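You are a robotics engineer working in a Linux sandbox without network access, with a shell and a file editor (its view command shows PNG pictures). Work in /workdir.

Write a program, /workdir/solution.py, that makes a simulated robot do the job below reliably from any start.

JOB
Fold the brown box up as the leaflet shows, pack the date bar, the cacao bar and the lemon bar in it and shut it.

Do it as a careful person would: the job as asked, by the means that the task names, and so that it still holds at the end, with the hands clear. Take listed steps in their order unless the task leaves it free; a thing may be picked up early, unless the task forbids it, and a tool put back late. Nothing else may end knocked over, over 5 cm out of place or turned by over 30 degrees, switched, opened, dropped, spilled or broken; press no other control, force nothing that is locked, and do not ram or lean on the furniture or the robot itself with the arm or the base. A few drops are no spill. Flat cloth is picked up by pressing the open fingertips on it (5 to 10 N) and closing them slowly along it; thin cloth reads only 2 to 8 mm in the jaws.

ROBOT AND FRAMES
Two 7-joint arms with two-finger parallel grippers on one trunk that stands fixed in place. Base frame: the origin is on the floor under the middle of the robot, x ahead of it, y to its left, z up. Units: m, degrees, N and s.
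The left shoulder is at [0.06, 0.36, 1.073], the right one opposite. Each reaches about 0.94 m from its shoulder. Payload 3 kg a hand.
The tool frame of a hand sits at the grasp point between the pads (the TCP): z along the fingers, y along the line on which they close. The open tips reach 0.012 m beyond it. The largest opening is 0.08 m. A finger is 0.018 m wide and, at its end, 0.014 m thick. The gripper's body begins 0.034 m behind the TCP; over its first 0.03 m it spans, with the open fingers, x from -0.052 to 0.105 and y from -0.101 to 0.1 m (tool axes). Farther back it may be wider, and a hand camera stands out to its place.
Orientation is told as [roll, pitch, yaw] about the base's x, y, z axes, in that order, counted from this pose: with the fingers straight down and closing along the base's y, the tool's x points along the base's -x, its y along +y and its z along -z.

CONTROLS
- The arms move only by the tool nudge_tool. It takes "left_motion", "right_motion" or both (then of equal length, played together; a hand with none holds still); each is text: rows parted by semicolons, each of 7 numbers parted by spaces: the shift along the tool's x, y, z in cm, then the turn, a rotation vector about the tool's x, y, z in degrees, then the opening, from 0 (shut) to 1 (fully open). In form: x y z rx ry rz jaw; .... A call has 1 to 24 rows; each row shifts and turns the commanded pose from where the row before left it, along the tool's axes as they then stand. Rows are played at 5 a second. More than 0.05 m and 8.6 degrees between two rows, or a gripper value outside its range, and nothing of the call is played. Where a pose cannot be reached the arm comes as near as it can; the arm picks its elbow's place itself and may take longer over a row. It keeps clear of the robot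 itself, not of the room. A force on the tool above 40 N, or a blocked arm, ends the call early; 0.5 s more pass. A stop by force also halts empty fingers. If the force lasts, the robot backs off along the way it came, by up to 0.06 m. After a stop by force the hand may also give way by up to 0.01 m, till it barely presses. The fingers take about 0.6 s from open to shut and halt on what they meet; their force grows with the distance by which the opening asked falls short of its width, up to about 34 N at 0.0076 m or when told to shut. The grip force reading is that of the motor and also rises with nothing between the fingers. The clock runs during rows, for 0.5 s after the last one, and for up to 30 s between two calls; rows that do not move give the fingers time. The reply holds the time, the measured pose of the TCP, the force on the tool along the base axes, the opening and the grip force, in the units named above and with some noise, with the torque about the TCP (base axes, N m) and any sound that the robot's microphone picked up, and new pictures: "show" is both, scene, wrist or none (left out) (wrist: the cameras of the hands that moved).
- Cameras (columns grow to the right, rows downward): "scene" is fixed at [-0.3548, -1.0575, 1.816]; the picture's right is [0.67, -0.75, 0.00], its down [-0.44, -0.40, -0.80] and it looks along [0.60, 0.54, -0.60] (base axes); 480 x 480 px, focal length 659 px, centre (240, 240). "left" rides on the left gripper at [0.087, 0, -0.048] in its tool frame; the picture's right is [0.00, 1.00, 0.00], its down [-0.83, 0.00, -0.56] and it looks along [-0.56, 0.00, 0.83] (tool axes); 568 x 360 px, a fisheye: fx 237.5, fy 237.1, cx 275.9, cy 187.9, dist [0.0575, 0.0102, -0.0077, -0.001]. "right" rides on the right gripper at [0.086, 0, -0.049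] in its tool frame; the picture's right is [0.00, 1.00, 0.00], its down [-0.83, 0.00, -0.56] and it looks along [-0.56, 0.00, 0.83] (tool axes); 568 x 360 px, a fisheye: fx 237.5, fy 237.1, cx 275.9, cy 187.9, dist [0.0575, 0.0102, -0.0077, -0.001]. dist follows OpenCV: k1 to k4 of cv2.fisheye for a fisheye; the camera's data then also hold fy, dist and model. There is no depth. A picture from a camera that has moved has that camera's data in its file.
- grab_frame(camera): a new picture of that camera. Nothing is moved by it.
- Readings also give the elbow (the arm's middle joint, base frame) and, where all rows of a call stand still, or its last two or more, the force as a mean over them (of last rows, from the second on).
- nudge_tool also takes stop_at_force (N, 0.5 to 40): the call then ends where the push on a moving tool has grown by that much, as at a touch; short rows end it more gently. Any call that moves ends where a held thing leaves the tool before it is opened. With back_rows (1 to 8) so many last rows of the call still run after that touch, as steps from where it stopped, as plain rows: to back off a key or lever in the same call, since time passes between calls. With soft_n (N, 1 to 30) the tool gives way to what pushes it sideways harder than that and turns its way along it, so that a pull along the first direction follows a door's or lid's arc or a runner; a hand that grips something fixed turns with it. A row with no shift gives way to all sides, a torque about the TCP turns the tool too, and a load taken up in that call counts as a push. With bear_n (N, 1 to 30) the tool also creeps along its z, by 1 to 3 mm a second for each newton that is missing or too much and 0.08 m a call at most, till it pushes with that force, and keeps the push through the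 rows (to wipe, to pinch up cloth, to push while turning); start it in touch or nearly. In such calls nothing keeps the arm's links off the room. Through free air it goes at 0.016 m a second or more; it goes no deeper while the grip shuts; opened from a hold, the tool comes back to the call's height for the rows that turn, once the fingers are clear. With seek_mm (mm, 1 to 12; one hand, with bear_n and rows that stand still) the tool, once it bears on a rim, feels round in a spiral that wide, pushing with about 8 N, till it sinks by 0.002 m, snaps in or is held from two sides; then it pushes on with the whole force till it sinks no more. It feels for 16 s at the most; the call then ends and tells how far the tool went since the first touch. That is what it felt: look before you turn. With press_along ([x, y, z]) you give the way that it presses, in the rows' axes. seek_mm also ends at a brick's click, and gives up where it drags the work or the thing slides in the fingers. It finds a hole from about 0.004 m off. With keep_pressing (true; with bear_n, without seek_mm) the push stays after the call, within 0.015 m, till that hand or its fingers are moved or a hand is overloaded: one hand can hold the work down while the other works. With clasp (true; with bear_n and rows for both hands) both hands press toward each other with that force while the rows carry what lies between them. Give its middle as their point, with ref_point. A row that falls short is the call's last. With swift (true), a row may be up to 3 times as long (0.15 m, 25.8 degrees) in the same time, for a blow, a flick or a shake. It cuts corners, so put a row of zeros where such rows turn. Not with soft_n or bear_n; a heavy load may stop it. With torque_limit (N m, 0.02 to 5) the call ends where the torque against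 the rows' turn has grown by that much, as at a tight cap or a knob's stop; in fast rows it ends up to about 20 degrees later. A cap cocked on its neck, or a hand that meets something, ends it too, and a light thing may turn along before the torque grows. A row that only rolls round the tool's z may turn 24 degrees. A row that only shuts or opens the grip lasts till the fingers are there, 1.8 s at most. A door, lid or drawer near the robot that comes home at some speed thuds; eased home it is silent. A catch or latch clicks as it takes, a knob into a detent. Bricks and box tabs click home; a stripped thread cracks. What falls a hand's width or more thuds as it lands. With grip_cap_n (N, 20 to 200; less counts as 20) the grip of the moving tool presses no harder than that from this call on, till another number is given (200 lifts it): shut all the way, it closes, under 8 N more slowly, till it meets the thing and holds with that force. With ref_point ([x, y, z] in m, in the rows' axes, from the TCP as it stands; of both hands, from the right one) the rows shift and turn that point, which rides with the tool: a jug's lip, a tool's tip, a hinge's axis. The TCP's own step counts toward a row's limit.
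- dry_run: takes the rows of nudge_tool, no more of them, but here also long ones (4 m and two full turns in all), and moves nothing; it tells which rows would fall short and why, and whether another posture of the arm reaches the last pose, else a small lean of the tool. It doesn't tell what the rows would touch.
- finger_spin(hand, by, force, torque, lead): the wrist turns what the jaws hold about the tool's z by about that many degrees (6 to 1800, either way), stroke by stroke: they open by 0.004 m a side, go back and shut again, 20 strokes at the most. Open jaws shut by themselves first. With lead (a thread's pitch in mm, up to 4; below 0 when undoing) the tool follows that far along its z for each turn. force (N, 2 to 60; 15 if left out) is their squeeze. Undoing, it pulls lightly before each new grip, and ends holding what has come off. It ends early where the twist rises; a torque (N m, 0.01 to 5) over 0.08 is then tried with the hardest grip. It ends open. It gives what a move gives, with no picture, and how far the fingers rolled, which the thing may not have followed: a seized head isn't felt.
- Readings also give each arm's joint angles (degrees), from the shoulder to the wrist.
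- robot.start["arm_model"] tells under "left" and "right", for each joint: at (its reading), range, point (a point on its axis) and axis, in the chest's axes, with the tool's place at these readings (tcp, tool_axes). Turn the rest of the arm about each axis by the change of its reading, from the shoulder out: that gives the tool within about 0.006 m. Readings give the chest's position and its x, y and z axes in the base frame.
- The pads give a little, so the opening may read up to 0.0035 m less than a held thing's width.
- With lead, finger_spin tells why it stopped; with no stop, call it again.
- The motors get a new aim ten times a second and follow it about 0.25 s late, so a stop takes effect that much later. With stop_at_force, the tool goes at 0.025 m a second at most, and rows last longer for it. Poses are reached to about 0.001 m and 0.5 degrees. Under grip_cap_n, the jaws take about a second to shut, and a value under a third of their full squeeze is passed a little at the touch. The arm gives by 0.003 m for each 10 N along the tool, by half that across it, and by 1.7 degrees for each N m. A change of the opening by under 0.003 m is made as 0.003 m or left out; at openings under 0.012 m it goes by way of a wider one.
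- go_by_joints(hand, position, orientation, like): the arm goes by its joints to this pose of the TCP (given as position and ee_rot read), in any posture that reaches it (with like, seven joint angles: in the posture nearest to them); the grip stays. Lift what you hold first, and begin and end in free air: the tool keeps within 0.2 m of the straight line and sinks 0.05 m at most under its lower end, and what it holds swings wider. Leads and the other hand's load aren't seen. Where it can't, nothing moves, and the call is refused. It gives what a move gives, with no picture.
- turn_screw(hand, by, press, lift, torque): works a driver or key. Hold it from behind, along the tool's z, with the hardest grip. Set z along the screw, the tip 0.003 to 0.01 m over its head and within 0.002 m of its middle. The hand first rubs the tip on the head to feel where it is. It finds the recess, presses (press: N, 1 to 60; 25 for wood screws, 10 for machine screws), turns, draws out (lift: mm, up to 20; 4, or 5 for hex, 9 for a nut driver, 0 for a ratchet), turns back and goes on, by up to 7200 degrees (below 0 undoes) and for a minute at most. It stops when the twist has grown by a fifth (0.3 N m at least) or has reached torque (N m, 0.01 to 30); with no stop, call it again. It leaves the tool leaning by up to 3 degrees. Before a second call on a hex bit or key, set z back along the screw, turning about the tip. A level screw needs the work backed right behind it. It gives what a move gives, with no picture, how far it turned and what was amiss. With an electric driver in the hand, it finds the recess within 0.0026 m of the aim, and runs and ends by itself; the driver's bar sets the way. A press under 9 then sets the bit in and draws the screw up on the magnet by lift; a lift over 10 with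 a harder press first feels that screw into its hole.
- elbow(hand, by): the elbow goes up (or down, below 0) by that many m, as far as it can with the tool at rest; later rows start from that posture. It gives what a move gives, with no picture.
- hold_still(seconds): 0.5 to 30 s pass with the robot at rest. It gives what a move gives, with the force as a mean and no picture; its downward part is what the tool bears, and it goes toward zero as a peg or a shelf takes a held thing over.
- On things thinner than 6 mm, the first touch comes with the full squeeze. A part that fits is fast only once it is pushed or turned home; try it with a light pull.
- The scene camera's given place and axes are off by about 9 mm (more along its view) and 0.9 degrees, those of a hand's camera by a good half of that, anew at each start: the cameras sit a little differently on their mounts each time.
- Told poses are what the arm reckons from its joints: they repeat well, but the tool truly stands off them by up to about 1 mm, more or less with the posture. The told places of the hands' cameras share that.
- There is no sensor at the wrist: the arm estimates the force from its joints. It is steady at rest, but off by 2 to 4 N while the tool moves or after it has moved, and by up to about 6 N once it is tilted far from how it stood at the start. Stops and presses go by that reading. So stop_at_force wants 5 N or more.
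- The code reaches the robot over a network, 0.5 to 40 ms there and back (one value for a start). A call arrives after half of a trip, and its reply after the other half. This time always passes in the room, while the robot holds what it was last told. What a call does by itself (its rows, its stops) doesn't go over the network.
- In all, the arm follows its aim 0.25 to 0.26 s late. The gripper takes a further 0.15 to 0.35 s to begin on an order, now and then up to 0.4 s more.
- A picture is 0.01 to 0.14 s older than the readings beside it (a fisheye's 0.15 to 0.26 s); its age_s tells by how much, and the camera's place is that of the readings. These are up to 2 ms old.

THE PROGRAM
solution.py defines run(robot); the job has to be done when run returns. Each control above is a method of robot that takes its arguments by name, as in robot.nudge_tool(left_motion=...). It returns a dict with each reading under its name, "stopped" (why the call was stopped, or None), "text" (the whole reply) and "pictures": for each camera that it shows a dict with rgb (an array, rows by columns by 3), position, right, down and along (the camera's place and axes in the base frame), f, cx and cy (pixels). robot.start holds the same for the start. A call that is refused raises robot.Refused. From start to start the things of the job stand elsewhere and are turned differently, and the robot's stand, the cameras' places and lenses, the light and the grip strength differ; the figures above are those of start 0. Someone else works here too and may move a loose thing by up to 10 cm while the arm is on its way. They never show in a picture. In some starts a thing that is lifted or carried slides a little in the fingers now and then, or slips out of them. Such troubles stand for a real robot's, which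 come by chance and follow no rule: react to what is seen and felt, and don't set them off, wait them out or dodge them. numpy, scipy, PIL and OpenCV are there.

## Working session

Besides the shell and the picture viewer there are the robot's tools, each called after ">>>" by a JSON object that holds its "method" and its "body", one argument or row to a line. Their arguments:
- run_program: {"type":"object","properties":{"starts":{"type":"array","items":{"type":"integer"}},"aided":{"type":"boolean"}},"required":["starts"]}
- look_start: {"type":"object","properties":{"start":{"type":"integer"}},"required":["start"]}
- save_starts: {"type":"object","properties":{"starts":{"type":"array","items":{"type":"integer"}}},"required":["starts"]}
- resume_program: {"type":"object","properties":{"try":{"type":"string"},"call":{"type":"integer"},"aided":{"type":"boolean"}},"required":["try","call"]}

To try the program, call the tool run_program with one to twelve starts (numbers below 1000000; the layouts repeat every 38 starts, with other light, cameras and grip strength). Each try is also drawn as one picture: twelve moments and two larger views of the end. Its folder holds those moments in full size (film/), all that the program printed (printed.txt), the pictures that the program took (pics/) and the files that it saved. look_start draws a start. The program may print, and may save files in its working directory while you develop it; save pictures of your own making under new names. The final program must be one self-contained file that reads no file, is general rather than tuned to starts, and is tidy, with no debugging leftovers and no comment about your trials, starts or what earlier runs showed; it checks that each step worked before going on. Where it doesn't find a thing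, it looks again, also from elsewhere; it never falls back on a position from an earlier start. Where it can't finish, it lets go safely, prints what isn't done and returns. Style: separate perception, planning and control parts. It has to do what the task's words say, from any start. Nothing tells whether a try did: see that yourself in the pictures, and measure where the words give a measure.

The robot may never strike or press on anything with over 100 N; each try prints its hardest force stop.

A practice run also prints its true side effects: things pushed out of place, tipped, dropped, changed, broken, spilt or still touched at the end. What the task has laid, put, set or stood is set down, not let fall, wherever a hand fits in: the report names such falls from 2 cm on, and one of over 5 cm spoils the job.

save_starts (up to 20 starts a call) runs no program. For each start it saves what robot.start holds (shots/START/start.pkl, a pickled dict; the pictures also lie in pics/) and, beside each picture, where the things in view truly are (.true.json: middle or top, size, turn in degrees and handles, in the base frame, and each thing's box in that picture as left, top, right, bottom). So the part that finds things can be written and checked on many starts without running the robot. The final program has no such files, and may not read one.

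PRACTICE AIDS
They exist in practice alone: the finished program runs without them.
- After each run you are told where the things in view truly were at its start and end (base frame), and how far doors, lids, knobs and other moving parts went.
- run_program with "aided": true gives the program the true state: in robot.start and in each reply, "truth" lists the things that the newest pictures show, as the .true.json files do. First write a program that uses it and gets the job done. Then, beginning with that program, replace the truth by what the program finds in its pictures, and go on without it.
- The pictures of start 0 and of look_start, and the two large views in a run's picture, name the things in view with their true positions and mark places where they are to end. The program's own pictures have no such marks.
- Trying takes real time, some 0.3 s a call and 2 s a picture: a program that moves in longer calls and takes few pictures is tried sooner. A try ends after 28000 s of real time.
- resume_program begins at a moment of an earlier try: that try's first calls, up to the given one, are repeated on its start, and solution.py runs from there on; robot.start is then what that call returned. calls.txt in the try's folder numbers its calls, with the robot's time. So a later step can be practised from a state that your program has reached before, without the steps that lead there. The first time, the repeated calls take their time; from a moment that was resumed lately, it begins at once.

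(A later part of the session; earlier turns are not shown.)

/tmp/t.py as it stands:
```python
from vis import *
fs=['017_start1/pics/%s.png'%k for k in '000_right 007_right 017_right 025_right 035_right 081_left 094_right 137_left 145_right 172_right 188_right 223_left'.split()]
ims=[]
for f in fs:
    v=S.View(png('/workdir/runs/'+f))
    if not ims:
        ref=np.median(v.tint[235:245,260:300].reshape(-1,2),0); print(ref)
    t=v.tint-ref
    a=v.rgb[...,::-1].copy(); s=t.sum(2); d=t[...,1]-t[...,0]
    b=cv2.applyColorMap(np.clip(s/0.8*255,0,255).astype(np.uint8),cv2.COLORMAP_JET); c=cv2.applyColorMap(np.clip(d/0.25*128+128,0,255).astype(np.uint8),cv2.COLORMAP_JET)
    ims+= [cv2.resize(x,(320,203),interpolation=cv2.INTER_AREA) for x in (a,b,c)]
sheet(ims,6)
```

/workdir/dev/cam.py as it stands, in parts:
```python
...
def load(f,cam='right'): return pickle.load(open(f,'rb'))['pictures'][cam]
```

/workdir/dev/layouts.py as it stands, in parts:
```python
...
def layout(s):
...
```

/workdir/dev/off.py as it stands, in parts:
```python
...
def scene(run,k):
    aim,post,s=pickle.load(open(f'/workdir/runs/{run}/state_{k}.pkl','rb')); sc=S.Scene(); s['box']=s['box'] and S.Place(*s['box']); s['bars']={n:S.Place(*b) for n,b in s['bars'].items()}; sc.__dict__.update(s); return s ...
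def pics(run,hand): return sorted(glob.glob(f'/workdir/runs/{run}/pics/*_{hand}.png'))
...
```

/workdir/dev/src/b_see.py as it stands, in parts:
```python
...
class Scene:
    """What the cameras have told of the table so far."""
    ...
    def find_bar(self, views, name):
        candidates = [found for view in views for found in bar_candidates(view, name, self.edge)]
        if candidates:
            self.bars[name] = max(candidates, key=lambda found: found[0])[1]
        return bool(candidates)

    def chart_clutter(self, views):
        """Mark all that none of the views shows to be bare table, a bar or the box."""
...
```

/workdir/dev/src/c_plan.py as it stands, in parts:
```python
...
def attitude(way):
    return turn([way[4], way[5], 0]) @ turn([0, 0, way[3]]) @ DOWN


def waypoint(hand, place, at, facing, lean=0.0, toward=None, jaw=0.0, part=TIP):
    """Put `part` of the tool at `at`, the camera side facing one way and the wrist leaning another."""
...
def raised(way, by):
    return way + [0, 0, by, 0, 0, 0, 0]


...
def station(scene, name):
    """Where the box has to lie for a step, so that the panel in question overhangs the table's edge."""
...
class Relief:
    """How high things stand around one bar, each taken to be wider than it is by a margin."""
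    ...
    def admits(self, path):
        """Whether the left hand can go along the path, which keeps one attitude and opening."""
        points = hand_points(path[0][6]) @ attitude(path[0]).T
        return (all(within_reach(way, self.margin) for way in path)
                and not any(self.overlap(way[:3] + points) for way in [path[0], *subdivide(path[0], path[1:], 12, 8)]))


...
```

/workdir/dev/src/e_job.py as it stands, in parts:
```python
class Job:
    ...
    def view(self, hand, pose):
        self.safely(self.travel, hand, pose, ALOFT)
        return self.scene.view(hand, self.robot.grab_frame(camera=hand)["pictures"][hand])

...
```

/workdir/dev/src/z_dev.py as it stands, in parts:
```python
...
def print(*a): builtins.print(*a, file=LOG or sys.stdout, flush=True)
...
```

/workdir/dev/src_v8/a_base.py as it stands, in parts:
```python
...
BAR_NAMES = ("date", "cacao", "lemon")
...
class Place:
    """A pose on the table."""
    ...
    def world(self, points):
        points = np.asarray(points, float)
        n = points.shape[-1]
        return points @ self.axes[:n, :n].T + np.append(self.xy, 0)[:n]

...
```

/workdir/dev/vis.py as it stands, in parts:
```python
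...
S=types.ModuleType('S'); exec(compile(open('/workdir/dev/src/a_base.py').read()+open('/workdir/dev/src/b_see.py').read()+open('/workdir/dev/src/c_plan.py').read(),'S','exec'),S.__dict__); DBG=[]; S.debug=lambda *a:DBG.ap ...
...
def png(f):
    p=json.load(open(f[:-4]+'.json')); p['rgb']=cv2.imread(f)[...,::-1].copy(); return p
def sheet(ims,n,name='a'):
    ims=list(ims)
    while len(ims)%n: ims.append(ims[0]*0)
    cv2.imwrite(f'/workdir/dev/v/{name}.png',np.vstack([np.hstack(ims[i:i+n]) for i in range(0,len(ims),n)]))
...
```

```bash
cd /workdir; sed -n 250,480p dev/src/e_job.py; cat dev/src/z_dev.py; cat dev/off.py; cat dev/t.py
```

```text
            arms.play({"left": over}, 12); report(self, "over", "left")
            arms.play({"left": leave}, 25)
            self.release_wall("right", 1, 1)

        self.achieve("front", outcomes_of("front wall", 38, 0), action)

    def roll(self):
        def shape(front, top, inner, sides):
            return {"front wall": front, "wall top": top, "inner wall": inner, "right side": sides, "left side": sides}

        self.achieve("roll", [shape(89, 87, 92, 89.5), shape(52, 53, 2, 68), shape(40, 25, 0, 68), shape(38, 0, 0, 68)], self.roll_over)

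    def roll_over(self):
        """The left hand brings the wall over the ears while the right one sets the sides upright in turn."""
        arms, box = self.arms, self.scene.box
        enter, lift, over, down, pinch = roll_path(box)
        self.hold_wall("right", 1, 1)
        arms.play({"right": [side_grip("right", box, 1, 1, 0, 0, 17)]}, 3, 4); report(self, "upright", "left")
        self.travel("left", enter)
        arms.play({"left": lift}, 12); report(self, "lifted", "left")
        arms.play({"left": over[:-1]}, 10); report(self, "over", "left")
        behind = (0, 45, 10)
        for side, lean in ((-1, 22), (1, 6)):
            self.release_wall("right", -side, 1, 0, 30); report(self, "freed", "left")
            above, grip = (side_grip("right", box, side, 1, lean, 56, up) for up in (65, 20))
            arms.play({"right": [shifted(arms.aim["right"], box, behind), shifted(above, box, behind), above]})
            self.grip_wall("right", [grip] + [with_jaw(grip, 0)] * 4)
            arms.play({"right": [side_grip("right", box, side, 1, 0, 0, 18)]}, 3, 4); report(self, "upright", "left")
            if side < 0:
                arms.play({"left": over[-1:]}, 5); report(self, "over", "left")
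        self.release_wall("right", 1, 1, 0, 30); report(self, "freed", "left")
        arms.play({"right": [shifted(arms.aim["right"], box, behind), self.aside("right")]}, 30)
        arms.play({"left": down}, 5); report(self, "down", "left")
        self.lock_tabs(pinch)

    def lock_tabs(self, pinch):
        """Pinch the double wall and press it down till both tabs have clicked."""
        arms = self.arms
        free, seat = with_jaw(pinch, 30), waypoint("left", self.scene.box, (0, -WALL_Y + 4, 48), 0)
        arms.clicks = 0
        for attempt in range(3):
            if attempt:
                arms.play({"left": [raised(free, 55)] * 4 + [free]}, 10)
            arms.play({"left": [with_jaw(pinch, 22)] * 3 + [pinch] * 6}, grip_cap_n=20); report(self, "pinched", "left")
            arms.play({"left": [raised(pinch, -16 - attempt)] * 3}, 3); report(self, "sunk", "left")
            arms.play({"left": [pinch] + [free] * 3 + [raised(free, 55)]}, 20, grip_cap_n=200); report(self, "open", "left")
            arms.play({"left": [raised(seat, 14)] * 4 + [raised(seat, 3)]}, 20)
            arms.play({"left": [raised(seat, -15)] * 3}, 3); report(self, "seat", "left")
            arms.play({"left": [raised(seat, 14)]}, 10)
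            if arms.clicks >= 2:
                return

    def flap_and_wings(self):
        def flap():
            box = self.scene.box
            path = fold_path("left", box, (30, FLAP_Y), 90, FLAP_L, 125, 26, -14)
            self.fold("left", path, hold_down("right", box, (-30, 153), 270, 12, -18))

        def wing(side):
            box, worker = self.scene.box, SIDES[-side]
            path = fold_path(worker, box, (side * WING_X, 214), 90 - 90 * side, WING_L, 180, 25)
            self.fold(worker, path, hold_down(other(worker), box, (-50 * side, 160), 90 + 90 * side, 14))

        self.achieve("lid", outcomes_of("flap", 61, 0), flap)
        for side, name in SIDES.items():
            self.achieve("lid", outcomes_of(name + " wing", 89, 45, 0), wing, side)

    def back_wall(self):
        def action():
            box = self.scene.box
            enter, lift, leave = back_path(box, 45, -1.5)
            self.fold("right", (enter, lift[:6], lift[6:], leave), hold_down("left", box, (20, -35), 270, 0))

        self.achieve("pack", outcomes_of("back wall", 30, 0), action)

    # Packing

    def pack(self):
        """The first two bars go to the sides, which leaves room for the fingers around the third."""
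        scene = self.scene
        self.find_bars(BAR_NAMES)
        for count, (name, side) in enumerate(zip(BAR_NAMES, (1, -1, 0))):
            for _ in range(6):
                x = berth(scene, name)
                if x is not None and (x * side > 46 if side else abs(x) < 16):
                    scene.packed.append(name)
                    break
                self.step_aside("right")
                if x is not None and x * side > 22:
                    self.safely(self.shove, side)
                else:
                    self.safely(self.fetch, name, side)
                if not scene.find_bar([self.look()], name):
                    self.find_bars(BAR_NAMES[count:])
                debug_bars(self) #dbg
            else:
                raise Trouble("the %s bar does not go in" % name)

    def fetch(self, name, side):
        arms = self.arms
        grasp, *carry = self.approach(name)
        arms.play({"left": [raised(grasp, 24)]}, 25)
        arms.lower("left", grasp, 3)
        arms.play({"left": [grasp] + [with_jaw(grasp, BAR_SHUT)] * 5}); report(self, "picked")
        if not arms.holds("left", BAR_SHUT - 1, BAR_W + 4):
            raise Halt("the bar is not in the jaws")
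        box = self.scene.box
        over = in_box(box, 28 * side, BAR_SHUT, BAR_LIFTS[1] - CARD - 0.5)
        porch = np.r_[carry[-1][:3], over[3:]]
        try:
            arms.play({"left": carry + [porch, np.r_[porch[:2], over[2:]], over]}, 20, carrying=True); report(self, "over")
            arms.lower("left", in_box(box, 28 * side, BAR_SHUT), 8)
        except Halt:
            self.put_back(porch, grasp[2])
            raise
        free = with_jaw(arms.aim["left"], 40)
        arms.play({"left": [free] * 5 + [raised(free, 25), raised(free, 55)]}, 15); report(self, "placed")
        if side:
            self.shove(side)

    def put_back(self, porch, height):
        """Set a bar that is still held down in front of the box."""
        arms = self.arms
        if arms.holds("left", BAR_SHUT - 1, BAR_W + 4):
            up = np.r_[arms.aim["left"][:2], height + BAR_LIFTS[1], arms.aim["left"][3:]]
            arms.play({"left": [up, np.r_[porch[:2], up[2:]]]}, 20)
            arms.lower("left", np.r_[porch[:2], height, up[3:]], 0)

    def approach(self, name):
        """Come to hover over a bar that a close look has confirmed; gives the path that takes it to the box."""
        scene, arms = self.scene, self.arms
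        confirmed = False
        for _ in range(8):
            path = pick_path(Relief(scene, name, 4), scene.bars[name], scene.box)
            if path is None:
                self.pull_clear(name)
                confirmed = False
                continue
            hover = raised(path[0], 105)
            if confirmed and np.abs(hover - arms.aim["left"]).max() < 10:
                arms.play({"left": [hover]})
                return path
            confirmed = scene.find_bar([self.view("left", hover)], name)
            debug_bars(self) #dbg
            if not confirmed:
                self.find_bars(BAR_NAMES[BAR_NAMES.index(name):])
        raise Trouble("the %s bar cannot be grasped" % name)

    def pull_clear(self, name):
        """Draw a bar by its top out of a place where the hand doesn't fit around it."""
        arms, scene = self.arms, self.scene
        plan = pull_path(scene, name, 4) or pull_path(scene, name, 1)
        if plan is None:
            raise Trouble("the %s bar cannot be reached" % name)
        start, end, scene.bars[name] = plan
        debug("PULL", name, start.round(), scene.bars[name]) #dbg
        self.travel("left", raised(start, 40), ALOFT)
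        arms.lower("left", raised(start, 5), 0)
        arms.play({"left": [start] * 2}, 3); report(self, "pressed")
        arms.play({"left": [end]}, 8); report(self, "pulled")
        arms.play({"left": [raised(end, 15)]})

    def shove(self, side):
        """Push the bar on that side of the box toward the wall with shut fingers."""
        arms, box = self.arms, self.scene.box
        above = in_box(box, -10 * side, 0, 55)
        self.travel("left", above, 0)
        arms.play({"left": [above] * 2 + [in_box(box, -10 * side, 0, 22)]}, 20)
        arms.lower("left", in_box(box, -10 * side, 0), 3)
        arms.play({"left": [in_box(box, 22 * side, 0)] * 2}, 6); report(self, "shoved")
        arms.play({"left": [in_box(box, 14 * side, 0), in_box(box, 14 * side, 0, 55)]}, 15)

    # Shutting

    def shut(self):
        def shape(back, lid, flap):
            return {"back wall": back, "lid": lid, "flap": flap}

        outcomes = [shape(87, 94, 84), shape(85, 84, 75), shape(80, 70, 61)]
        outcomes += [shape(back, lid, 61) for lid in (50, 25, 0) for back in (32, 47)]
        for _ in range(3):
            self.bring("pack", 50)
            self.safely(self.close_lid)
            self.look(outcomes, 150)
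            if self.scene.shows(outcomes[0]):
                return
        raise Trouble("the lid does not stay shut")

    def close_lid(self):
        """The right hand brings the lid down while the left one tucks its flap in."""
        arms, box = self.arms, self.scene.box
        enter, lift, lower = lid_path(box, self.scene.fitted["back wall"])
        hold = on_front(box)
        self.travel("right", enter[0])
        self.travel("left", raised(hold, PRESS + 12))
        arms.play({"left": ease_down(hold), "right": enter[1:]}, 10); report(self, "entered", "right")
        arms.play({"right": lift}, 12); report(self, "lifted", "right")
        ready = at_flap(box, 22, 20, 24)
        arms.play({"left": [raised(hold, 10), shifted(hold, box, (0, -40, 45)), shifted(ready, box, (0, -20, 5))]}, 15)
        arms.play({"right": lower}, 6); report(self, "lowered", "right")
        arms.play({"left": [ready] + [at_flap(box, 23, bend) for bend in (40, 55, 70)]}, 8); report(self, "met", "right")
        arms.play({"left": [at_flap(box, 22, bend) for bend in (80, 92, 106, 120)]}, 8); report(self, "tucked", "right")
        stages = ((19, 120, 20), (16, 120, 20), (13, 115, 19), (10, 100, 13))
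        arms.play({"right": [over_lid(box, gape, 3.5) for gape, _, _ in stages], "left": [at_flap(box, *stage) for stage in stages]}); report(self, "in", "right")
        arms.play({"left": [shifted(arms.aim["left"], box, by) for by in ((0, -14, 3), (0, -60, 25))]}, 15); report(self, "away", "right")
        for gape, push in ((5, 3), (2, 4), (0, 5)):
            arms.play({"right": [over_lid(box, gape, push)]}, 3); report(self, "pressed", "right")
        free = shifted(over_lid(box, 0), box, (0, 4, 8))
        arms.play({"right": [over_lid(box, 0), free, raised(free, 60)]}, 8); report(self, "done", "right")


def run(robot):
    job = Job(robot)
    steps = job.steps()
    for done, (_, step) in enumerate(steps):
        try:
            step()
        except Trouble as trouble:
            print("Stopped because %s. Not done: %s." % (trouble, "; ".join(what for what, _ in steps[done:])))
            job.let_go()
            return
    job.step_aside("right")


FIRST, LAST = 0, 99
STATE = None
VERB = 1
import pickle, base64, sys, time
TRUTH = {}; NOTES = []
def local(robot): return type(robot).__name__ == 'Sim'
import builtins
LOG = None
def print(*a): builtins.print(*a, file=LOG or sys.stdout, flush=True)
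def debug(*a): NOTES.append(' '.join(str(x) for x in a))
def flush():
    if NOTES and VERB: print('      .', ' ; '.join(NOTES)[:900])
    NOTES.clear()
def debug_halt(): print('  > HALT', sys.exc_info()[1])
def take(T):
    for k in [k for k in TRUTH if k.startswith('brown box ')]: del TRUTH[k]
    for t in T: TRUTH[t['name']] = t
def true_place(n):
    b = TRUTH.get(n)
    return b and Place(b['centre'][0] * 1000, b['centre'][1] * 1000, b['yaw'])
def short(k): return ''.join(w[0] for w in k.replace('lid ', '').split())
def debug_reply(arms):
    if LOG: JOINTS.write('%.1f %s\n' % (arms.reply['t'], ' '.join('%g' % v for k in ('_joint angles', '_contact_force') for h in HANDS for v in arms.reply[h + k]))); JOINTS.flush()
    for ln in arms.reply['text'].split('\n'):
        if not ln.startswith(('stops so far', 't:', 'left_', 'right_', 'chest', 'left joints', 'right joints')): print('  >', ln[:200])
def debug_look(job):
    s = job.scene; t = true_place('brown box'); out = '    LOOK t %.0f %s' % (job.arms.reply['t'], s.box)
    if t: out += ' err(%.1f %.1f %.1f)' % (*(s.box.xy - t.xy), wrap(s.box.yaw - t.yaw))
    for k, v in s.bends.items():
        n = TRUTH.get('brown box ' + {'flap': 'lid flap'}.get(k, k.replace('wing', 'lid wing')))
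        if abs(s.fitted[k] - v) > 4 or n and abs(n['now'] - v) > 4: out += ' %s=%.0f/%.0f/%s' % (short(k), v, s.fitted[k], n and round(n['now']))
    print(out); flush()
def debug_bars(job):
    out = '    BARS'
    for n, b in job.scene.bars.items():
        t = true_place(n + ' bar'); out += ' %s%s' % (n[0], b)
        if t: out += 'e(%.1f %.1f %.0f)' % (*(b.xy - t.xy), wrap(b.yaw - t.yaw, 0, 180))
    print(out); flush()
def report(job, tag, cam=None):
    a = job.arms; out = '%-9s t %.1f' % (tag, a.reply['t'])
    for h in HANDS:
        e = a.measured(h) - a.aim[h]; f = a.reply[h + '_contact_force']
        out += ' | %s e(%.1f %.1f %.1f) F(%.1f %.1f %.1f) w%.1f g%.0f' % (h[0], *e[:3], *f, a.opening(h), a.reply[h + '_grip_force']) + (' q' + ','.join('%.0f' % v for v in a.reply[h + '_joint angles']) if VERB > 1 else '')
    if VERB: print(out)
    if local(a.robot): a.robot.note(tag)
    if cam and VERB > 2:
        T = a.robot.truth() if local(a.robot) else a.robot.grab_frame(camera=cam).get('truth', [])
        b = true_place('brown box') if take(T) is None else 0
        print('    SEE', b, ' '.join('%s=%.0f' % (short(t['name'][10:]), t['now']) for t in T if abs(t.get('now', 0)) > 1))
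class Tap:
    def __init__(self, robot): self.r = robot; self.calls = 0
    def __getattr__(self, k):
        f = getattr(self.r, k)
        if k in ('start', 'Refused') or not callable(f): return f
        def call(*a, **kw):
            self.calls += 1; r = f(*a, **kw)
            if k == 'grab_frame': take(r.get('truth', []))
            return r
        return call
def run(robot):
    global LOG, JOINTS
    if not local(robot): LOG = open('log.txt', 'w'); JOINTS = open('joints.txt', 'w')
    job = Job(robot); job.robot = Tap(robot); take(robot.start.get('truth', []))
    state = robot.saved if local(robot) else STATE and pickle.loads(base64.b64decode(STATE))
    def pack():
        s = dict(job.scene.__dict__); s.pop('chart'); s['clutter'] = None
        s['box'] = s['box'] and (*s['box'].xy, s['box'].yaw); s['bars'] = {n: (*b.xy, b.yaw) for n, b in s['bars'].items()}
        return pickle.loads(pickle.dumps((job.arms.aim, job.arms.postures, s)))
    if state:
        job.arms.aim, job.arms.postures, s = state; s['box'] = s['box'] and Place(*s['box']); s['bars'] = {n: Place(*b) for n, b in s['bars'].items()}; job.scene.__dict__.update(s)
    for k, (what, step) in enumerate(job.steps() + [('end', lambda: job.step_aside('right'))]):
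        if FIRST <= k <= LAST + 1:
            if local(robot): robot.stage(k, what, pack())
            else: pickle.dump(pack(), open('state_%d.pkl' % k, 'wb'))
            if k > LAST: break
            print('==', k, what, 't', job.arms.reply['t'])
            try: step()
            except Trouble as e: flush(); print('TROUBLE', e); builtins.print('TROUBLE', k, e); job.let_go(); return
            flush()
from vis import *
import os
def scene(run,k):
    aim,post,s=pickle.load(open(f'/workdir/runs/{run}/state_{k}.pkl','rb')); sc=S.Scene(); s['box']=s['box'] and S.Place(*s['box']); s['bars']={n:S.Place(*b) for n,b in s['bars'].items()}; sc.__dict__.update(s); return sc
def pics(run,hand): return sorted(glob.glob(f'/workdir/runs/{run}/pics/*_{hand}.png'))
def cmap(sc,views):
    ch=sc.chart; top=[v.sample(v.rgb,ch.points)*(v.sample(v.valid,ch.points)[...,None]*.6+.4) for v in views]
    im=top[-1][...,::-1].astype(np.uint8).copy(); im[sc.clutter>0]=im[sc.clutter>0]*.4+np.array([0,0,150])
    im[ch.paint([S.bar_block(b) for b in sc.bars.values()])]=(0,255,0)
    return cv2.resize(np.rot90(im)[:,::-1].copy(),None,fx=1.6,fy=1.6,interpolation=cv2.INTER_NEAREST)
from off import *
import time
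out=[]
for s,sl in ((8,slice(-3,None)),(37,slice(6,9)),(11,slice(-3,None)),(13,slice(3,6))):
    run='030_start%d'%s; sc=scene(run,8 if s!=13 else 1); sc.packed=[]
    views=[sc.view('left',png(p)) for p in pics(run,'left')[sl]]
    t=time.time()
    for n in S.BAR_NAMES: sc.find_bar(views,n)
    sc.chart_clutter(views); out.append(cmap(sc,views)); print(s,sc.bars,round(time.time()-t,1))
    sc.bends=scene('030_start8',8).bends; sc.box=S.station(sc,'pack')
    for n in S.BAR_NAMES:
        t=time.time(); p=S.pick_path(S.Relief(sc,n,4),sc.bars[n],sc.box)
        if p is None:
            m=4; q=S.pull_path(sc,n,4)
            if q is None: m=1; q=S.pull_path(sc,n,1)
            print('  ',n,'pull',m,q and (q[0].round(),q[2]),round(time.time()-t,1))
        del sc.bars[n]
sheet([cv2.resize(i,None,fx=.75,fy=.75) for i in out],4)
```

```bash
cd /workdir/dev; export OMP_NUM_THREADS=1; python3 loc.py build 0 99 1 >/dev/null 2>&1; cd /workdir; python3 dev/loc.py build 0 99 1; cd dev; time python3 t.py; cat layouts.py | head -60; cat vis.py | head -40; nproc
```

```text
8 {'date': (659.5, 156.0, 21.5 deg), 'cacao': (787.5, 49.5, 77.0 deg), 'lemon': (910.5, 132.5, 137.0 deg)} 7.4
   date pull 4 (array([662., 151.,  29., -60.,  -9.,  -5.,   0.]), (629.5, 156.0, 21.5 deg)) 0.6
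   cacao pull 4 (array([788.,  44.,  29., -90., -10.,   0.,   0.]), (772.5, 64.5, 77.0 deg)) 0.6
   lemon pull 1 (array([895., 117.,  30., -15.,  -9., -33.,   0.]), (805.5, 147.5, 137.0 deg)) 2.5
37 {'date': (611.0, 65.5, 50.0 deg), 'cacao': (712.5, 156.0, 157.0 deg), 'lemon': (868.0, 187.5, 110.0 deg)} 7.8
   cacao pull 4 (array([716., 160.,  29.,  45.,   7.,  -7.,   0.]), (712.5, 126.0, 157.0 deg)) 0.6
   lemon pull 1 None 3.3
11 {'date': (850.5, 137.5, 147.0 deg), 'cacao': (628.5, 211.5, 65.5 deg), 'lemon': (851.5, 259.0, 79.0 deg)} 9.9
   date pull 4 (array([853., 135.,  30., -45., -13., -13.,   0.]), (790.5, 137.5, 147.0 deg)) 0.6
   lemon pull 4 (array([855., 263.,  29.,  45.,   7.,  -7.,   0.]), (821.5, 229.0, 79.0 deg)) 0.6
13 {'date': (597.5, -36.5, 76.0 deg), 'cacao': (868.0, 85.0, 74.0 deg), 'lemon': (718.5, 5.5, 9.0 deg)} 9.2
   cacao pull 1 None 2.6
import json,numpy as np
def layout(s):
    T={}; Y=None
    for c in ['scene','right','left']:
        for t in json.load(open(f'/workdir/shots/{s}/pics/000_{c}.true.json'))['things']:
            T[t['name']]=t
            if t['name']=='pothos cutting': Y=t['centre'][1]*1000
    bars={n:(*(np.array(T[n+' bar']['centre'][:2])*1000),T[n+' bar']['yaw']) for n in('date','cacao','lemon')}
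    b=T['brown box']
    return (b['centre'][0]*1000,b['centre'][1]*1000,b['yaw']),bars,Y
import sys,types,json,pickle,glob,numpy as np,cv2
sys.path.insert(0,'/workdir/dev')
S=types.ModuleType('S'); exec(compile(open('/workdir/dev/src/a_base.py').read()+open('/workdir/dev/src/b_see.py').read()+open('/workdir/dev/src/c_plan.py').read(),'S','exec'),S.__dict__); DBG=[]; S.debug=lambda *a:DBG.append(a)
from layouts import layout
def pic(s,cam): return pickle.load(open(f'/workdir/shots/{s}/start.pkl','rb'))['pictures'][cam]
def png(f):
    p=json.load(open(f[:-4]+'.json')); p['rgb']=cv2.imread(f)[...,::-1].copy(); return p
def sheet(ims,n,name='a'):
    ims=list(ims)
    while len(ims)%n: ims.append(ims[0]*0)
    cv2.imwrite(f'/workdir/dev/v/{name}.png',np.vstack([np.hstack(ims[i:i+n]) for i in range(0,len(ims),n)]))
def overlay(v,solids,scale=1,col=(0,255,0),im=None):
    if im is None: im=cv2.resize(v.rgb[...,::-1].astype(np.uint8),None,fx=scale,fy=scale,interpolation=cv2.INTER_CUBIC)
    for c in solids:
        f=v.cast(c); h=f[cv2.convexHull(f[:,:2].astype(np.float32),returnPoints=False)[:,0]]
        P=np.vstack([np.linspace(a,b,8) for a,b in zip(h,np.roll(h,-1,0))]); cv2.polylines(im,[np.round(((v.pixels(P)+.5)*scale-.5)*16).astype(np.int32)],True,col,1,cv2.LINE_AA,4)
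    return im
1
real	0m47.058s
user	0m46.789s
sys	0m0.100s
```

View /workdir/dev/v/a.png

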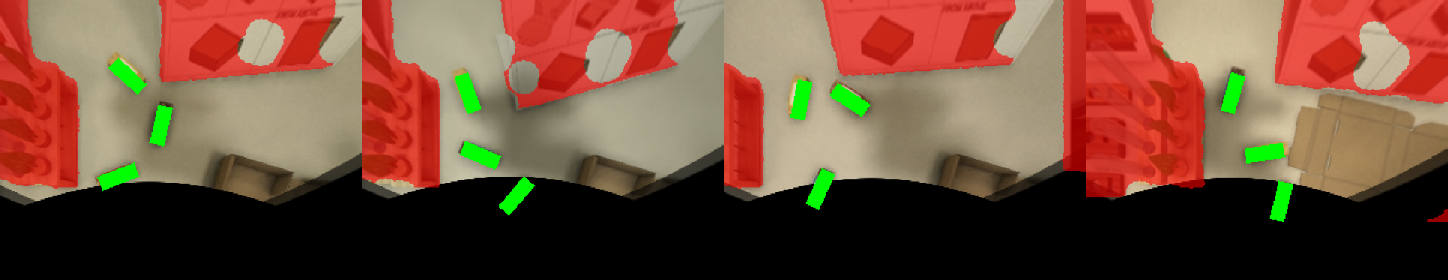

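```bash
cd /workdir/dev; python3 -c "
from layouts import layout
import json
for s in range(38):
    b,bars,Y=layout(s)
    T={}
    for c in ['scene','right','left']:
        for t in json.load(open(f'/workdir/shots/{s}/pics/000_{c}.true.json'))['things']: T[t['name']]=t
    L=[t for n,t in T.items() if 'leaf' in n]
    print(s, 'Y0',Y and round(Y), {k[0]:tuple(round(x) for x in v) for k,v in bars.items()}, [(tuple(round(x*1000) for x in l.get('centre',l.get('top'))),l.get('yaw'),l.get('size')) for l in L])
"; python3 -c "
import json
for t in json.load(open('/workdir/shots/37/pics/000_scene.true.json'))['things']:
    if not t['name'].startswith('brown box '): print(t)"
```

```text
0 Y0 285 {'d': (584, 208, -11), 'c': (698, 83, 39), 'l': (734, 194, 77)} []
1 Y0 285 {'d': (613, 154, 143), 'c': (695, 129, 174), 'l': (808, 141, -93)} []
2 Y0 285 {'d': (604, 109, 53), 'c': (699, 87, 9), 'l': (816, 107, 55)} []
3 Y0 235 {'d': (596, 132, 150), 'c': (810, 29, 3), 'l': (609, 6, 179)} []
4 Y0 185 {'d': (615, 105, 111), 'c': (739, 27, -111), 'l': (846, 40, -31)} []
5 Y0 385 {'d': (581, 140, 176), 'c': (737, 201, -140), 'l': (613, 265, -60)} []
6 Y0 335 {'d': (588, 235, 34), 'c': (818, 144, 149), 'l': (701, 98, 104)} []
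7 Y0 285 {'d': (577, 57, 29), 'c': (733, 74, -79), 'l': (852, 159, 53)} []
8 Y0 285 {'d': (659, 159, -159), 'c': (788, 49, -103), 'l': (912, 134, 139)} []
9 Y0 285 {'d': (617, 122, 123), 'c': (859, 130, 46), 'l': (734, 106, 115)} []
10 Y0 285 {'d': (647, 110, 160), 'c': (816, 47, 40), 'l': (747, 190, -13)} []
11 Y0 385 {'d': (849, 137, -32), 'c': (628, 210, -114), 'l': (851, 260, -100)} []
12 Y0 235 {'d': (612, 65, -126), 'c': (824, 116, 7), 'l': (785, 4, 67)} []
13 Y0 185 {'d': (597, -35, 76), 'c': (870, 85, -105), 'l': (717, 2, -170)} []
14 Y0 285 {'d': (594, 78, -149), 'c': (709, 186, 173), 'l': (779, 78, 0)} []
15 Y0 285 {'d': (681, 100, -169), 'c': (723, 197, 85), 'l': (856, 143, 23)} []
16 Y0 185 {'d': (623, 4, 21), 'c': (686, 106, -66), 'l': (834, 48, 36)} []
17 Y0 285 {'d': (569, 45, -173), 'c': (766, 127, 132), 'l': (661, 141, -167)} []
18 Y0 185 {'d': (574, 28, -10), 'c': (681, 22, -45), 'l': (831, 7, -70)} []
19 Y0 285 {'d': (815, 136, -36), 'c': (638, 212, 73), 'l': (629, 100, -161)} []
20 Y0 335 {'d': (629, 230, -144), 'c': (687, 131, -97), 'l': (786, 245, 118)} []
21 Y0 285 {'d': (592, 68, -173), 'c': (726, 96, 82), 'l': (823, 192, -164)} []
22 Y0 285 {'d': (603, 156, 90), 'c': (783, 100, -157), 'l': (595, 38, -15)} []
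23 Y0 285 {'d': (613, 122, 180), 'c': (771, 177, 92), 'l': (776, 44, 97)} []
24 Y0 285 {'d': (587, 185, 23), 'c': (790, 188, 171), 'l': (693, 106, -22)} []
25 Y0 235 {'d': (715, 141, -177), 'c': (780, 11, 103), 'l': (857, 118, 29)} []
26 Y0 235 {'d': (605, 133, 147), 'c': (747, 153, 119), 'l': (680, 22, 116)} []
27 Y0 285 {'d': (611, 204, -64), 'c': (803, 82, 20), 'l': (675, 110, 110)} []
28 Y0 285 {'d': (665, 169, 80), 'c': (762, 66, 70), 'l': (769, 190, 7)} []
29 Y0 285 {'d': (635, 196, -116), 'c': (736, 60, 152), 'l': (592, 98, 50)} []
30 Y0 285 {'d': (725, 188, 54), 'c': (863, 28, 5), 'l': (806, 106, 180)} []
31 Y0 185 {'d': (619, 25, -17), 'c': (805, 88, 78), 'l': (806, -6, -41)} []
32 Y0 235 {'d': (610, 131, 32), 'c': (865, 111, 104), 'l': (722, 112, -8)} []
33 Y0 185 {'d': (893, 84, -59), 'c': (681, 68, -83), 'l': (698, -20, -68)} []
34 Y0 185 {'d': (608, -34, 72), 'c': (778, 115, -82), 'l': (763, -42, 83)} []
35 Y0 185 {'d': (612, -12, 148), 'c': (763, 19, 116), 'l': (871, 51, -175)} []
36 Y0 335 {'d': (756, 111, 89), 'c': (605, 166, 158), 'l': (713, 239, 98)} []
37 Y0 285 {'d': (611, 66, -129), 'c': (712, 155, -22), 'l': (867, 188, -70)} []
{'name': 'brown box', 'centre': [0.693, -0.139, 0.741], 'size': [0.163, 0.143, 0.003], 'yaw': -147.0, 'tilt': 0, 'foot_top_z': [0.74, 0.743], 'box': [205, 268, 310, 355]}
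{'name': 'date bar', 'centre': [0.611, 0.066, 0.749], 'size': [0.034, 0.095, 0.019], 'yaw': -129.0, 'tilt': 0, 'foot_top_z': [0.74, 0.759], 'box': [163, 240, 172, 253]}
{'name': 'cacao bar', 'centre': [0.712, 0.155, 0.749], 'size': [0.034, 0.095, 0.019], 'yaw': -22.0, 'tilt': 0, 'foot_top_z': [0.74, 0.759], 'box': [208, 193, 223, 226]}
{'name': 'lemon bar', 'centre': [0.867, 0.188, 0.749], 'size': [0.034, 0.095, 0.019], 'yaw': -70.0, 'tilt': 0, 'foot_top_z': [0.74, 0.759], 'box': [253, 170, 291, 199]}
{'name': 'pothos cutting', 'centre': [0.669, 0.285, 0.824], 'size': [0.037, 0.032, 0.132], 'yaw': -20.0, 'tilt': 0, 'foot_top_z': [0.758, 0.89]}
{'name': 'pothos cutting', 'centre': [0.723, 0.285, 0.824], 'size': [0.037, 0.032, 0.132], 'yaw': 20.0, 'tilt': 0, 'foot_top_z': [0.758, 0.89], 'box': [199, 127, 207, 164]}
{'name': 'glass tube', 'centre': [0.669, 0.375, 0.813], 'size': [0.027, 0.027, 0.135], 'yaw': -90.0, 'tilt': 0, 'foot_top_z': [0.746, 0.881]}
{'name': 'glass tube', 'centre': [0.723, 0.375, 0.813], 'size': [0.027, 0.027, 0.135], 'yaw': -90.0, 'tilt': 0, 'foot_top_z': [0.746, 0.881]}
{'name': 'pothos cutting', 'centre': [0.777, 0.285, 0.824], 'size': [0.037, 0.032, 0.132], 'yaw': -5.0, 'tilt': 0, 'foot_top_z': [0.758, 0.89], 'box': [214, 117, 230, 168]}
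{'name': 'cutting holder', 'centre': [0.75, 0.285, 0.777], 'size': [0.052, 0.232, 0.074], 'yaw': -90.0, 'tilt': 0, 'foot_top_z': [0.74, 0.814], 'box': [199, 133, 261, 183]}
{'name': 'glass tube', 'centre': [0.777, 0.375, 0.813], 'size': [0.027, 0.027, 0.135], 'yaw': -90.0, 'tilt': 0, 'foot_top_z': [0.746, 0.881], 'box': [203, 99, 215, 144]}
{'name': 'pothos cutting', 'centre': [0.831, 0.285, 0.824], 'size': [0.037, 0.032, 0.132], 'yaw': 10.0, 'tilt': 0, 'foot_top_z': [0.758, 0.89], 'box': [236, 112, 250, 163]}
{'name': 'tube holder', 'centre': [0.75, 0.375, 0.755], 'size': [0.052, 0.22, 0.03], 'yaw': -90.0, 'tilt': 0, 'foot_top_z': [0.74, 0.77], 'box': [202, 128, 238, 144]}
```

```bash
cd /workdir/dev; cat > t1.py <<'E'
from off import *
import time
keep={}
for s,sl in ((8,slice(-3,None)),(37,slice(6,9)),(11,slice(-3,None)),(13,slice(3,6))):
    run='030_start%d'%s; sc=scene(run,8 if s!=13 else 1); sc.packed=[]
    views=[sc.view('left',png(p)) for p in pics(run,'left')[sl]]
    for n in S.BAR_NAMES: sc.find_bar(views,n)
    sc.chart_clutter(views)
    sc.bends=scene('030_start8',8).bends; sc.box=S.station(sc,'pack')
    keep[s]=dict(clutter=sc.clutter,bars={n:(*b.xy,b.yaw) for n,b in sc.bars.items()},box=(*sc.box.xy,sc.box.yaw),bends=sc.bends,edge=sc.edge)
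pickle.dump(keep,open('/tmp/keep.pkl','wb'))
E
OMP_NUM_THREADS=1 python3 t1.py
cat > t.py <<'E'
from off import *
import time
keep=pickle.load(open('/tmp/keep.pkl','rb'))
def mk(s):
    k=keep[s]; sc=S.Scene(); sc.clutter=k['clutter']; sc.bars={n:S.Place(*b) for n,b in k['bars'].items()}; sc.box=S.Place(*k['box']); sc.bends=k['bends']; sc.edge=k['edge']; return sc
for s,name in ((37,'lemon'),(13,'cacao'),(8,'lemon')):
    sc=mk(s)
    for n in S.BAR_NAMES[:S.BAR_NAMES.index(name)]: del sc.bars[n]
    bar=sc.bars[name]
    for m in (4,1):
        tight=S.Relief(sc,name,m); ok=[]
        for along in (0,-30,30):
          for lean in (10,18,26,34,42):
            for toward in range(90,271,22):
              for facing in range(-30,270,15):
                p=S.waypoint('left',S.ROOM,bar.world((0,along,16)),facing,lean,toward)
                if tight.admits([p,S.raised(p,60)]): ok.append((along,lean,toward,facing))
        print(s,m,len(ok),ok[:40])
E
OMP_NUM_THREADS=1 python3 t.py
```

```text
37 4 8 [(0, 18, 178, 255), (0, 26, 178, 255), (30, 10, 156, 255), (30, 10, 178, 255), (30, 10, 200, 255), (30, 10, 222, 255), (30, 18, 178, 255), (30, 26, 178, 255)]
37 1 14 [(0, 18, 178, 255), (0, 26, 178, 255), (-30, 34, 200, 255), (30, 10, 156, 255), (30, 10, 178, 255), (30, 10, 200, 255), (30, 10, 222, 255), (30, 18, 178, 255), (30, 18, 200, 255), (30, 26, 178, 255), (30, 26, 200, 240), (30, 26, 200, 255), (30, 34, 200, 240), (30, 34, 200, 255)]
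13 4 1 [(0, 34, 200, 240)]
13 1 2 [(0, 34, 200, 240), (30, 42, 222, 45)]
8 4 15 [(0, 42, 178, -15), (30, 34, 156, -15), (30, 34, 156, 0), (30, 34, 156, 105), (30, 34, 156, 120), (30, 34, 178, -15), (30, 34, 178, 0), (30, 34, 178, 120), (30, 34, 178, 135), (30, 34, 178, 150), (30, 42, 156, -15), (30, 42, 156, 0), (30, 42, 178, -15), (30, 42, 178, 0), (30, 42, 200, 0)]
8 1 24 [(0, 42, 178, -15), (30, 34, 134, -15), (30, 34, 134, 0), (30, 34, 134, 75), (30, 34, 134, 90), (30, 34, 134, 105), (30, 34, 134, 165), (30, 34, 134, 180), (30, 34, 134, 255), (30, 34, 156, -15), (30, 34, 156, 0), (30, 34, 156, 105), (30, 34, 156, 120), (30, 34, 178, -15), (30, 34, 178, 0), (30, 34, 178, 120), (30, 34, 178, 135), (30, 34, 178, 150), (30, 42, 134, -15), (30, 42, 156, -15), (30, 42, 156, 0), (30, 42, 178, -15), (30, 42, 178, 0), (30, 42, 200, 0)]
```

```bash
cd /workdir/dev; cat > t.py <<'E'
from off import *
import time
keep=pickle.load(open('/tmp/keep.pkl','rb'))
def mk(s):
    k=keep[s]; sc=S.Scene(); sc.clutter=k['clutter']; sc.bars={n:S.Place(*b) for n,b in k['bars'].items()}; sc.box=S.Place(*k['box']); sc.bends=k['bends']; sc.edge=k['edge']; return sc
def press(bar,along,jaw,facing,lean,toward):
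    way=S.waypoint('left',S.ROOM,(0,0,0),facing,lean,facing+toward,jaw)
    corners=np.array([(x,y*(jaw/2+13),12) for x in (-8,8) for y in (-1,1)])
    low=corners[(corners@S.attitude(way)[2]).argmin()]
    return S.waypoint('left',S.ROOM,bar.world((0,along,16)),facing,lean,facing+toward,jaw,low)
for s,name,at in ((37,'lemon',None),(13,'cacao',None),(8,'lemon',None),(13,'cacao',(893,84,-59)),(13,'cacao',(871,51,5))):
    sc=mk(s)
    for n in S.BAR_NAMES:
        if n!=name: del sc.bars[n]
    if at: sc.bars[name]=S.Place(*at)
    bar=sc.bars[name]
    for m in (4,):
        tight=S.Relief(sc,name,m); ok=[]; t=time.time()
        for along in (0,-28,28):
         for jaw in (0,70):
          for lean in (10,18,26,34):
            for toward in (10,45,90,135,170,190,225,270,315,350):
              for facing in range(-30,270,15):
                p=press(bar,along,jaw,facing,lean,toward)
                if tight.admits([p,S.raised(p,60)]): ok.append((along,jaw,lean,toward,facing))
        print(s,m,len(ok),ok[:30],time.time()-t)
sc=mk(13); P=sc.chart.points[sc.clutter>0]; Q=P[(P[:,1]<100)&(P[:,1]>-60)]; 
for y in range(-60,100,12): print(y,Q[abs(Q[:,1]-y)<2][:,0].min(initial=9999),end='; ')
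Q=P[(P[:,1]>100)]
for x in range(600,1000,21): print(x,Q[abs(Q[:,0]-x)<2][:,1].min(initial=9999),end='; ')
E
OMP_NUM_THREADS=1 python3 t.py
```

```text
37 4 10 [(28, 0, 18, 270, 255), (28, 0, 26, 270, 255), (28, 0, 34, 270, 255), (28, 70, 10, 10, 255), (28, 70, 10, 45, 255), (28, 70, 10, 315, 135), (28, 70, 10, 350, 135), (28, 70, 10, 350, 150), (28, 70, 18, 350, 165), (28, 70, 34, 10, 240)] 2.666917324066162
13 4 2 [(0, 70, 34, 170, 0), (0, 70, 34, 350, 180)] 2.686746835708618
8 4 7 [(28, 0, 34, 10, 165), (28, 0, 34, 170, -15), (28, 0, 34, 190, -15), (28, 0, 34, 350, 165), (28, 70, 34, 350, 120), (28, 70, 34, 350, 135), (28, 70, 34, 350, 150)] 2.5823307037353516
13 4 0 [] 2.6284897327423096
13 4 2 [(0, 70, 34, 350, 135), (0, 70, 34, 350, 150)] 2.5617756843566895
-60 9999.0; -48 889.0; -36 892.0; -24 895.0; -12 9999.0; 0 9999.0; 12 9999.0; 24 9999.0; 36 9999.0; 48 9999.0; 60 9999.0; 72 9999.0; 84 9999.0; 96 9999.0; 600 9999.0; 621 354.0; 642 156.0; 663 162.0; 684 162.0; 705 162.0; 726 162.0; 747 165.0; 768 162.0; 789 156.0; 810 159.0; 831 159.0; 852 159.0; 873 156.0; 894 162.0; 915 171.0; 936 180.0; 957 252.0; 978 261.0; 999 270.0; 
```

```bash
cd /workdir; ls runs/030_start8 runs/030_start8/film; cat dev/kin.py | head -60; grep -n "PULL\|TROUBLE" runs/030_start*/printed.txt | cut -c1-400
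```

```text
runs/030_start8:
calls.txt
film
film.png
pics
printed.txt
solution.py
state_0.pkl
state_1.pkl
state_2.pkl
state_3.pkl
state_4.pkl
state_5.pkl
state_6.pkl
state_7.pkl
state_8.pkl

runs/030_start8/film:
00_0s.png
01_38s.png
02_62s.png
03_97s.png
04_140s.png
05_201s.png
06_259s.png
07_362s.png
08_499s.png
09_653s.png
10_726s.png
11_824s.png
import numpy as np
from scipy.spatial.transform import Rotation as Rot
LO=np.radians([-164,-99,-164,6,-164,-33,-209.]); HI=np.radians([164,99,164,174,164,179,119.])
def zero(h):
    s=1 if h=='right' else -1
    S=np.array([0.06,-0.36*s,1.073])
    P=S+np.array([[0,0,0],[0,0,0],[0,0,.316],[.0825,0,.316],[0,0,.7],[0,0,.7],[-.088,0,.7]])
    A=np.array([[0,0,s],[0,1,0],[0,0,s],[0,1,0],[0,0,s],[0,1,0],[0,0,s]],float)
    return P,A,S+[-.088,0,.907],np.eye(3)
Z={h:zero(h) for h in('left','right')}
def rodr(a,t):
    K=np.array([[0,-a[2],a[1]],[a[2],0,-a[0]],[-a[1],a[0],0]]); return np.eye(3)+np.sin(t)*K+(1-np.cos(t))*K@K
def fk(h,q):
    P,A,tcp,R0=Z[h]; R=np.eye(3); t=np.zeros(3); ps=[];ax=[];Ts=[]
    for i in range(7):
        ps.append(R@P[i]+t); ax.append(R@A[i]); Q=rodr(A[i],q[i]); t=R@(P[i]-Q@P[i])+t; R=R@Q; Ts.append((R,t))
    p=R@tcp+t; ps=np.array(ps); ax=np.array(ax)
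    J=np.vstack([np.cross(ax,p-ps).T,ax.T])
    return p,R@R0,J,Ts
def ik(h,q,p,R,it=30,bias=0.02):
    q=q.copy(); w=np.array([1,1,1,.3,.3,.3])
    for k in range(it):
        pc,Rc,J,_=fk(h,q); e=np.r_[p-pc,Rot.from_matrix(R@Rc.T).as_rotvec()]
        if k and np.abs(e).max()<1e-6: break
        Jw=J*w[:,None]; lam=1e-5+0.02*np.linalg.norm(e*w)**1.
        lam=min(lam,2e-3)
        free=np.ones(7)
        for _ in range(3):
            Jf=Jw*free; Ji=Jf.T@np.linalg.inv(Jf@Jf.T+lam*np.eye(6)); dq=Ji@(e*w)
            if k==0:
                g=np.zeros(7); g[2]=-q[2]*bias; g[4]=-q[4]*bias*.3
                dq+=(np.eye(7)-Ji@Jf)@g*free
            bad=((q+dq<LO)|(q+dq>HI))&(free>0)
            if not bad.any(): break
            free[bad]=0
        m=np.abs(dq).max()
        if m>0.2: dq*=0.2/m
        q=np.clip(q+dq,LO,HI)
    pc,Rc,J,_=fk(h,q)
    return q,np.linalg.norm(p-pc),np.degrees(Rot.from_matrix(R@Rc.T).magnitude())
if __name__=='__main__':
    import pickle
    np.set_printoptions(precision=4,suppress=True,linewidth=160)
    d=pickle.load(open('/workdir/shots/0/start.pkl','rb'))
    for h in Z:
        m=d['arm_model'][h]; p,R,J,_=fk(h,np.radians(m['at'])); print(p-[0,0,1.073]-m['tcp'],'\n',R.T-m['tool_axes'],'\n',np.abs(J[3:].T-m['axis']).max())
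    from lib1 import *
    d=pickle.load(open('/workdir/shots/1/start.pkl','rb'))
    Rb=rot('z',176); o=np.array([.642,-.163,.74])
    q=np.radians(d['left_joint angles']); q,e,er=ik('left',q,o+Rb@[-.03,-.06,.015],Rb@frame([0,0,-1],[0,-1,0]),200)
    print(np.degrees(q),e,er); J=fk('left',q)[2]
    C=J@np.diag(1/np.array([600,600,600,600,250,150,50.]))@J.T
    print(C[:3,:3]@[-8,7.7,29.8]*1000,'measured 2.5 -1.8 18.3'); print(C[:3,:3]*1000,np.degrees(np.diag(C)[3:]))
    q=np.radians(d['right_joint angles']);J=fk('right',q)[2];C=J@np.diag(1/np.array([600,600,600,600,250,150,50.]))@J.T;print(C[:3,:3]*1000,np.degrees(np.diag(C)[3:]))
runs/030_start11/printed.txt:151:TROUBLE the date bar cannot be reached
runs/030_start13/printed.txt:127:TROUBLE the card does not stay folded
runs/030_start3/printed.txt:163:      . PULL date [602. 135.  29.  30.   5.  -9.   0.] (687.5, 72.5, 150.0 deg) ; bar date 1.35 0.244 True (683.5, 76.5, 148.5 deg)
runs/030_start3/printed.txt:175:      . PULL cacao [814.  25.  30. -45. -13. -13.   0.] (766.5, 42.5, 2.5 deg) ; bar cacao 1.31 0.234 True (766.0, 45.0, 1.5 deg)
runs/030_start37/printed.txt:196:      . PULL cacao [717. 160.  29.  45.   7.  -7.   0.] (713.5, 126.0, 157.0 deg) ; bar cacao 1.34 0.235 True (710.0, 126.0, 157.0 deg)
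runs/030_start37/printed.txt:205:TROUBLE the lemon bar cannot be reached
runs/030_start8/printed.txt:179:TROUBLE the date bar cannot be reached
```

View /workdir/start0/pics/000_scene.png

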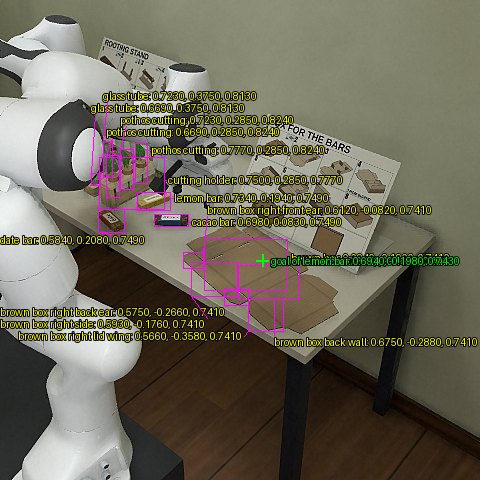

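```bash
cd /workdir/dev; python3 -c "
from off import *
ims=[cv2.imread(f) for f in sorted(glob.glob('/workdir/runs/030_start37/film/*.png'))]
print([i.shape for i in ims][:2])
sheet([cv2.resize(ims[k],None,fx=1.5,fy=1.5,interpolation=cv2.INTER_CUBIC) for k in (9,10)],2)"; ls /workdir/runs/030_start37/film; ls /workdir/runs/030_start37/pics | tail -20
```

```text
[(400, 640, 3), (400, 640, 3)]
00_0s.png
01_39s.png
02_77s.png
03_114s.png
04_166s.png
05_233s.png
06_290s.png
07_404s.png
08_556s.png
09_690s.png
10_812s.png
11_934s.png
449_right.json
449_right.png
458_right.json
458_right.png
473_right.json
473_right.png
478_left.json
478_left.png
481_left.json
481_left.png
484_left.json
484_left.png
487_left.json
487_left.png
507_right.json
507_right.png
519_left.json
519_left.png
538_right.json
538_right.png
```

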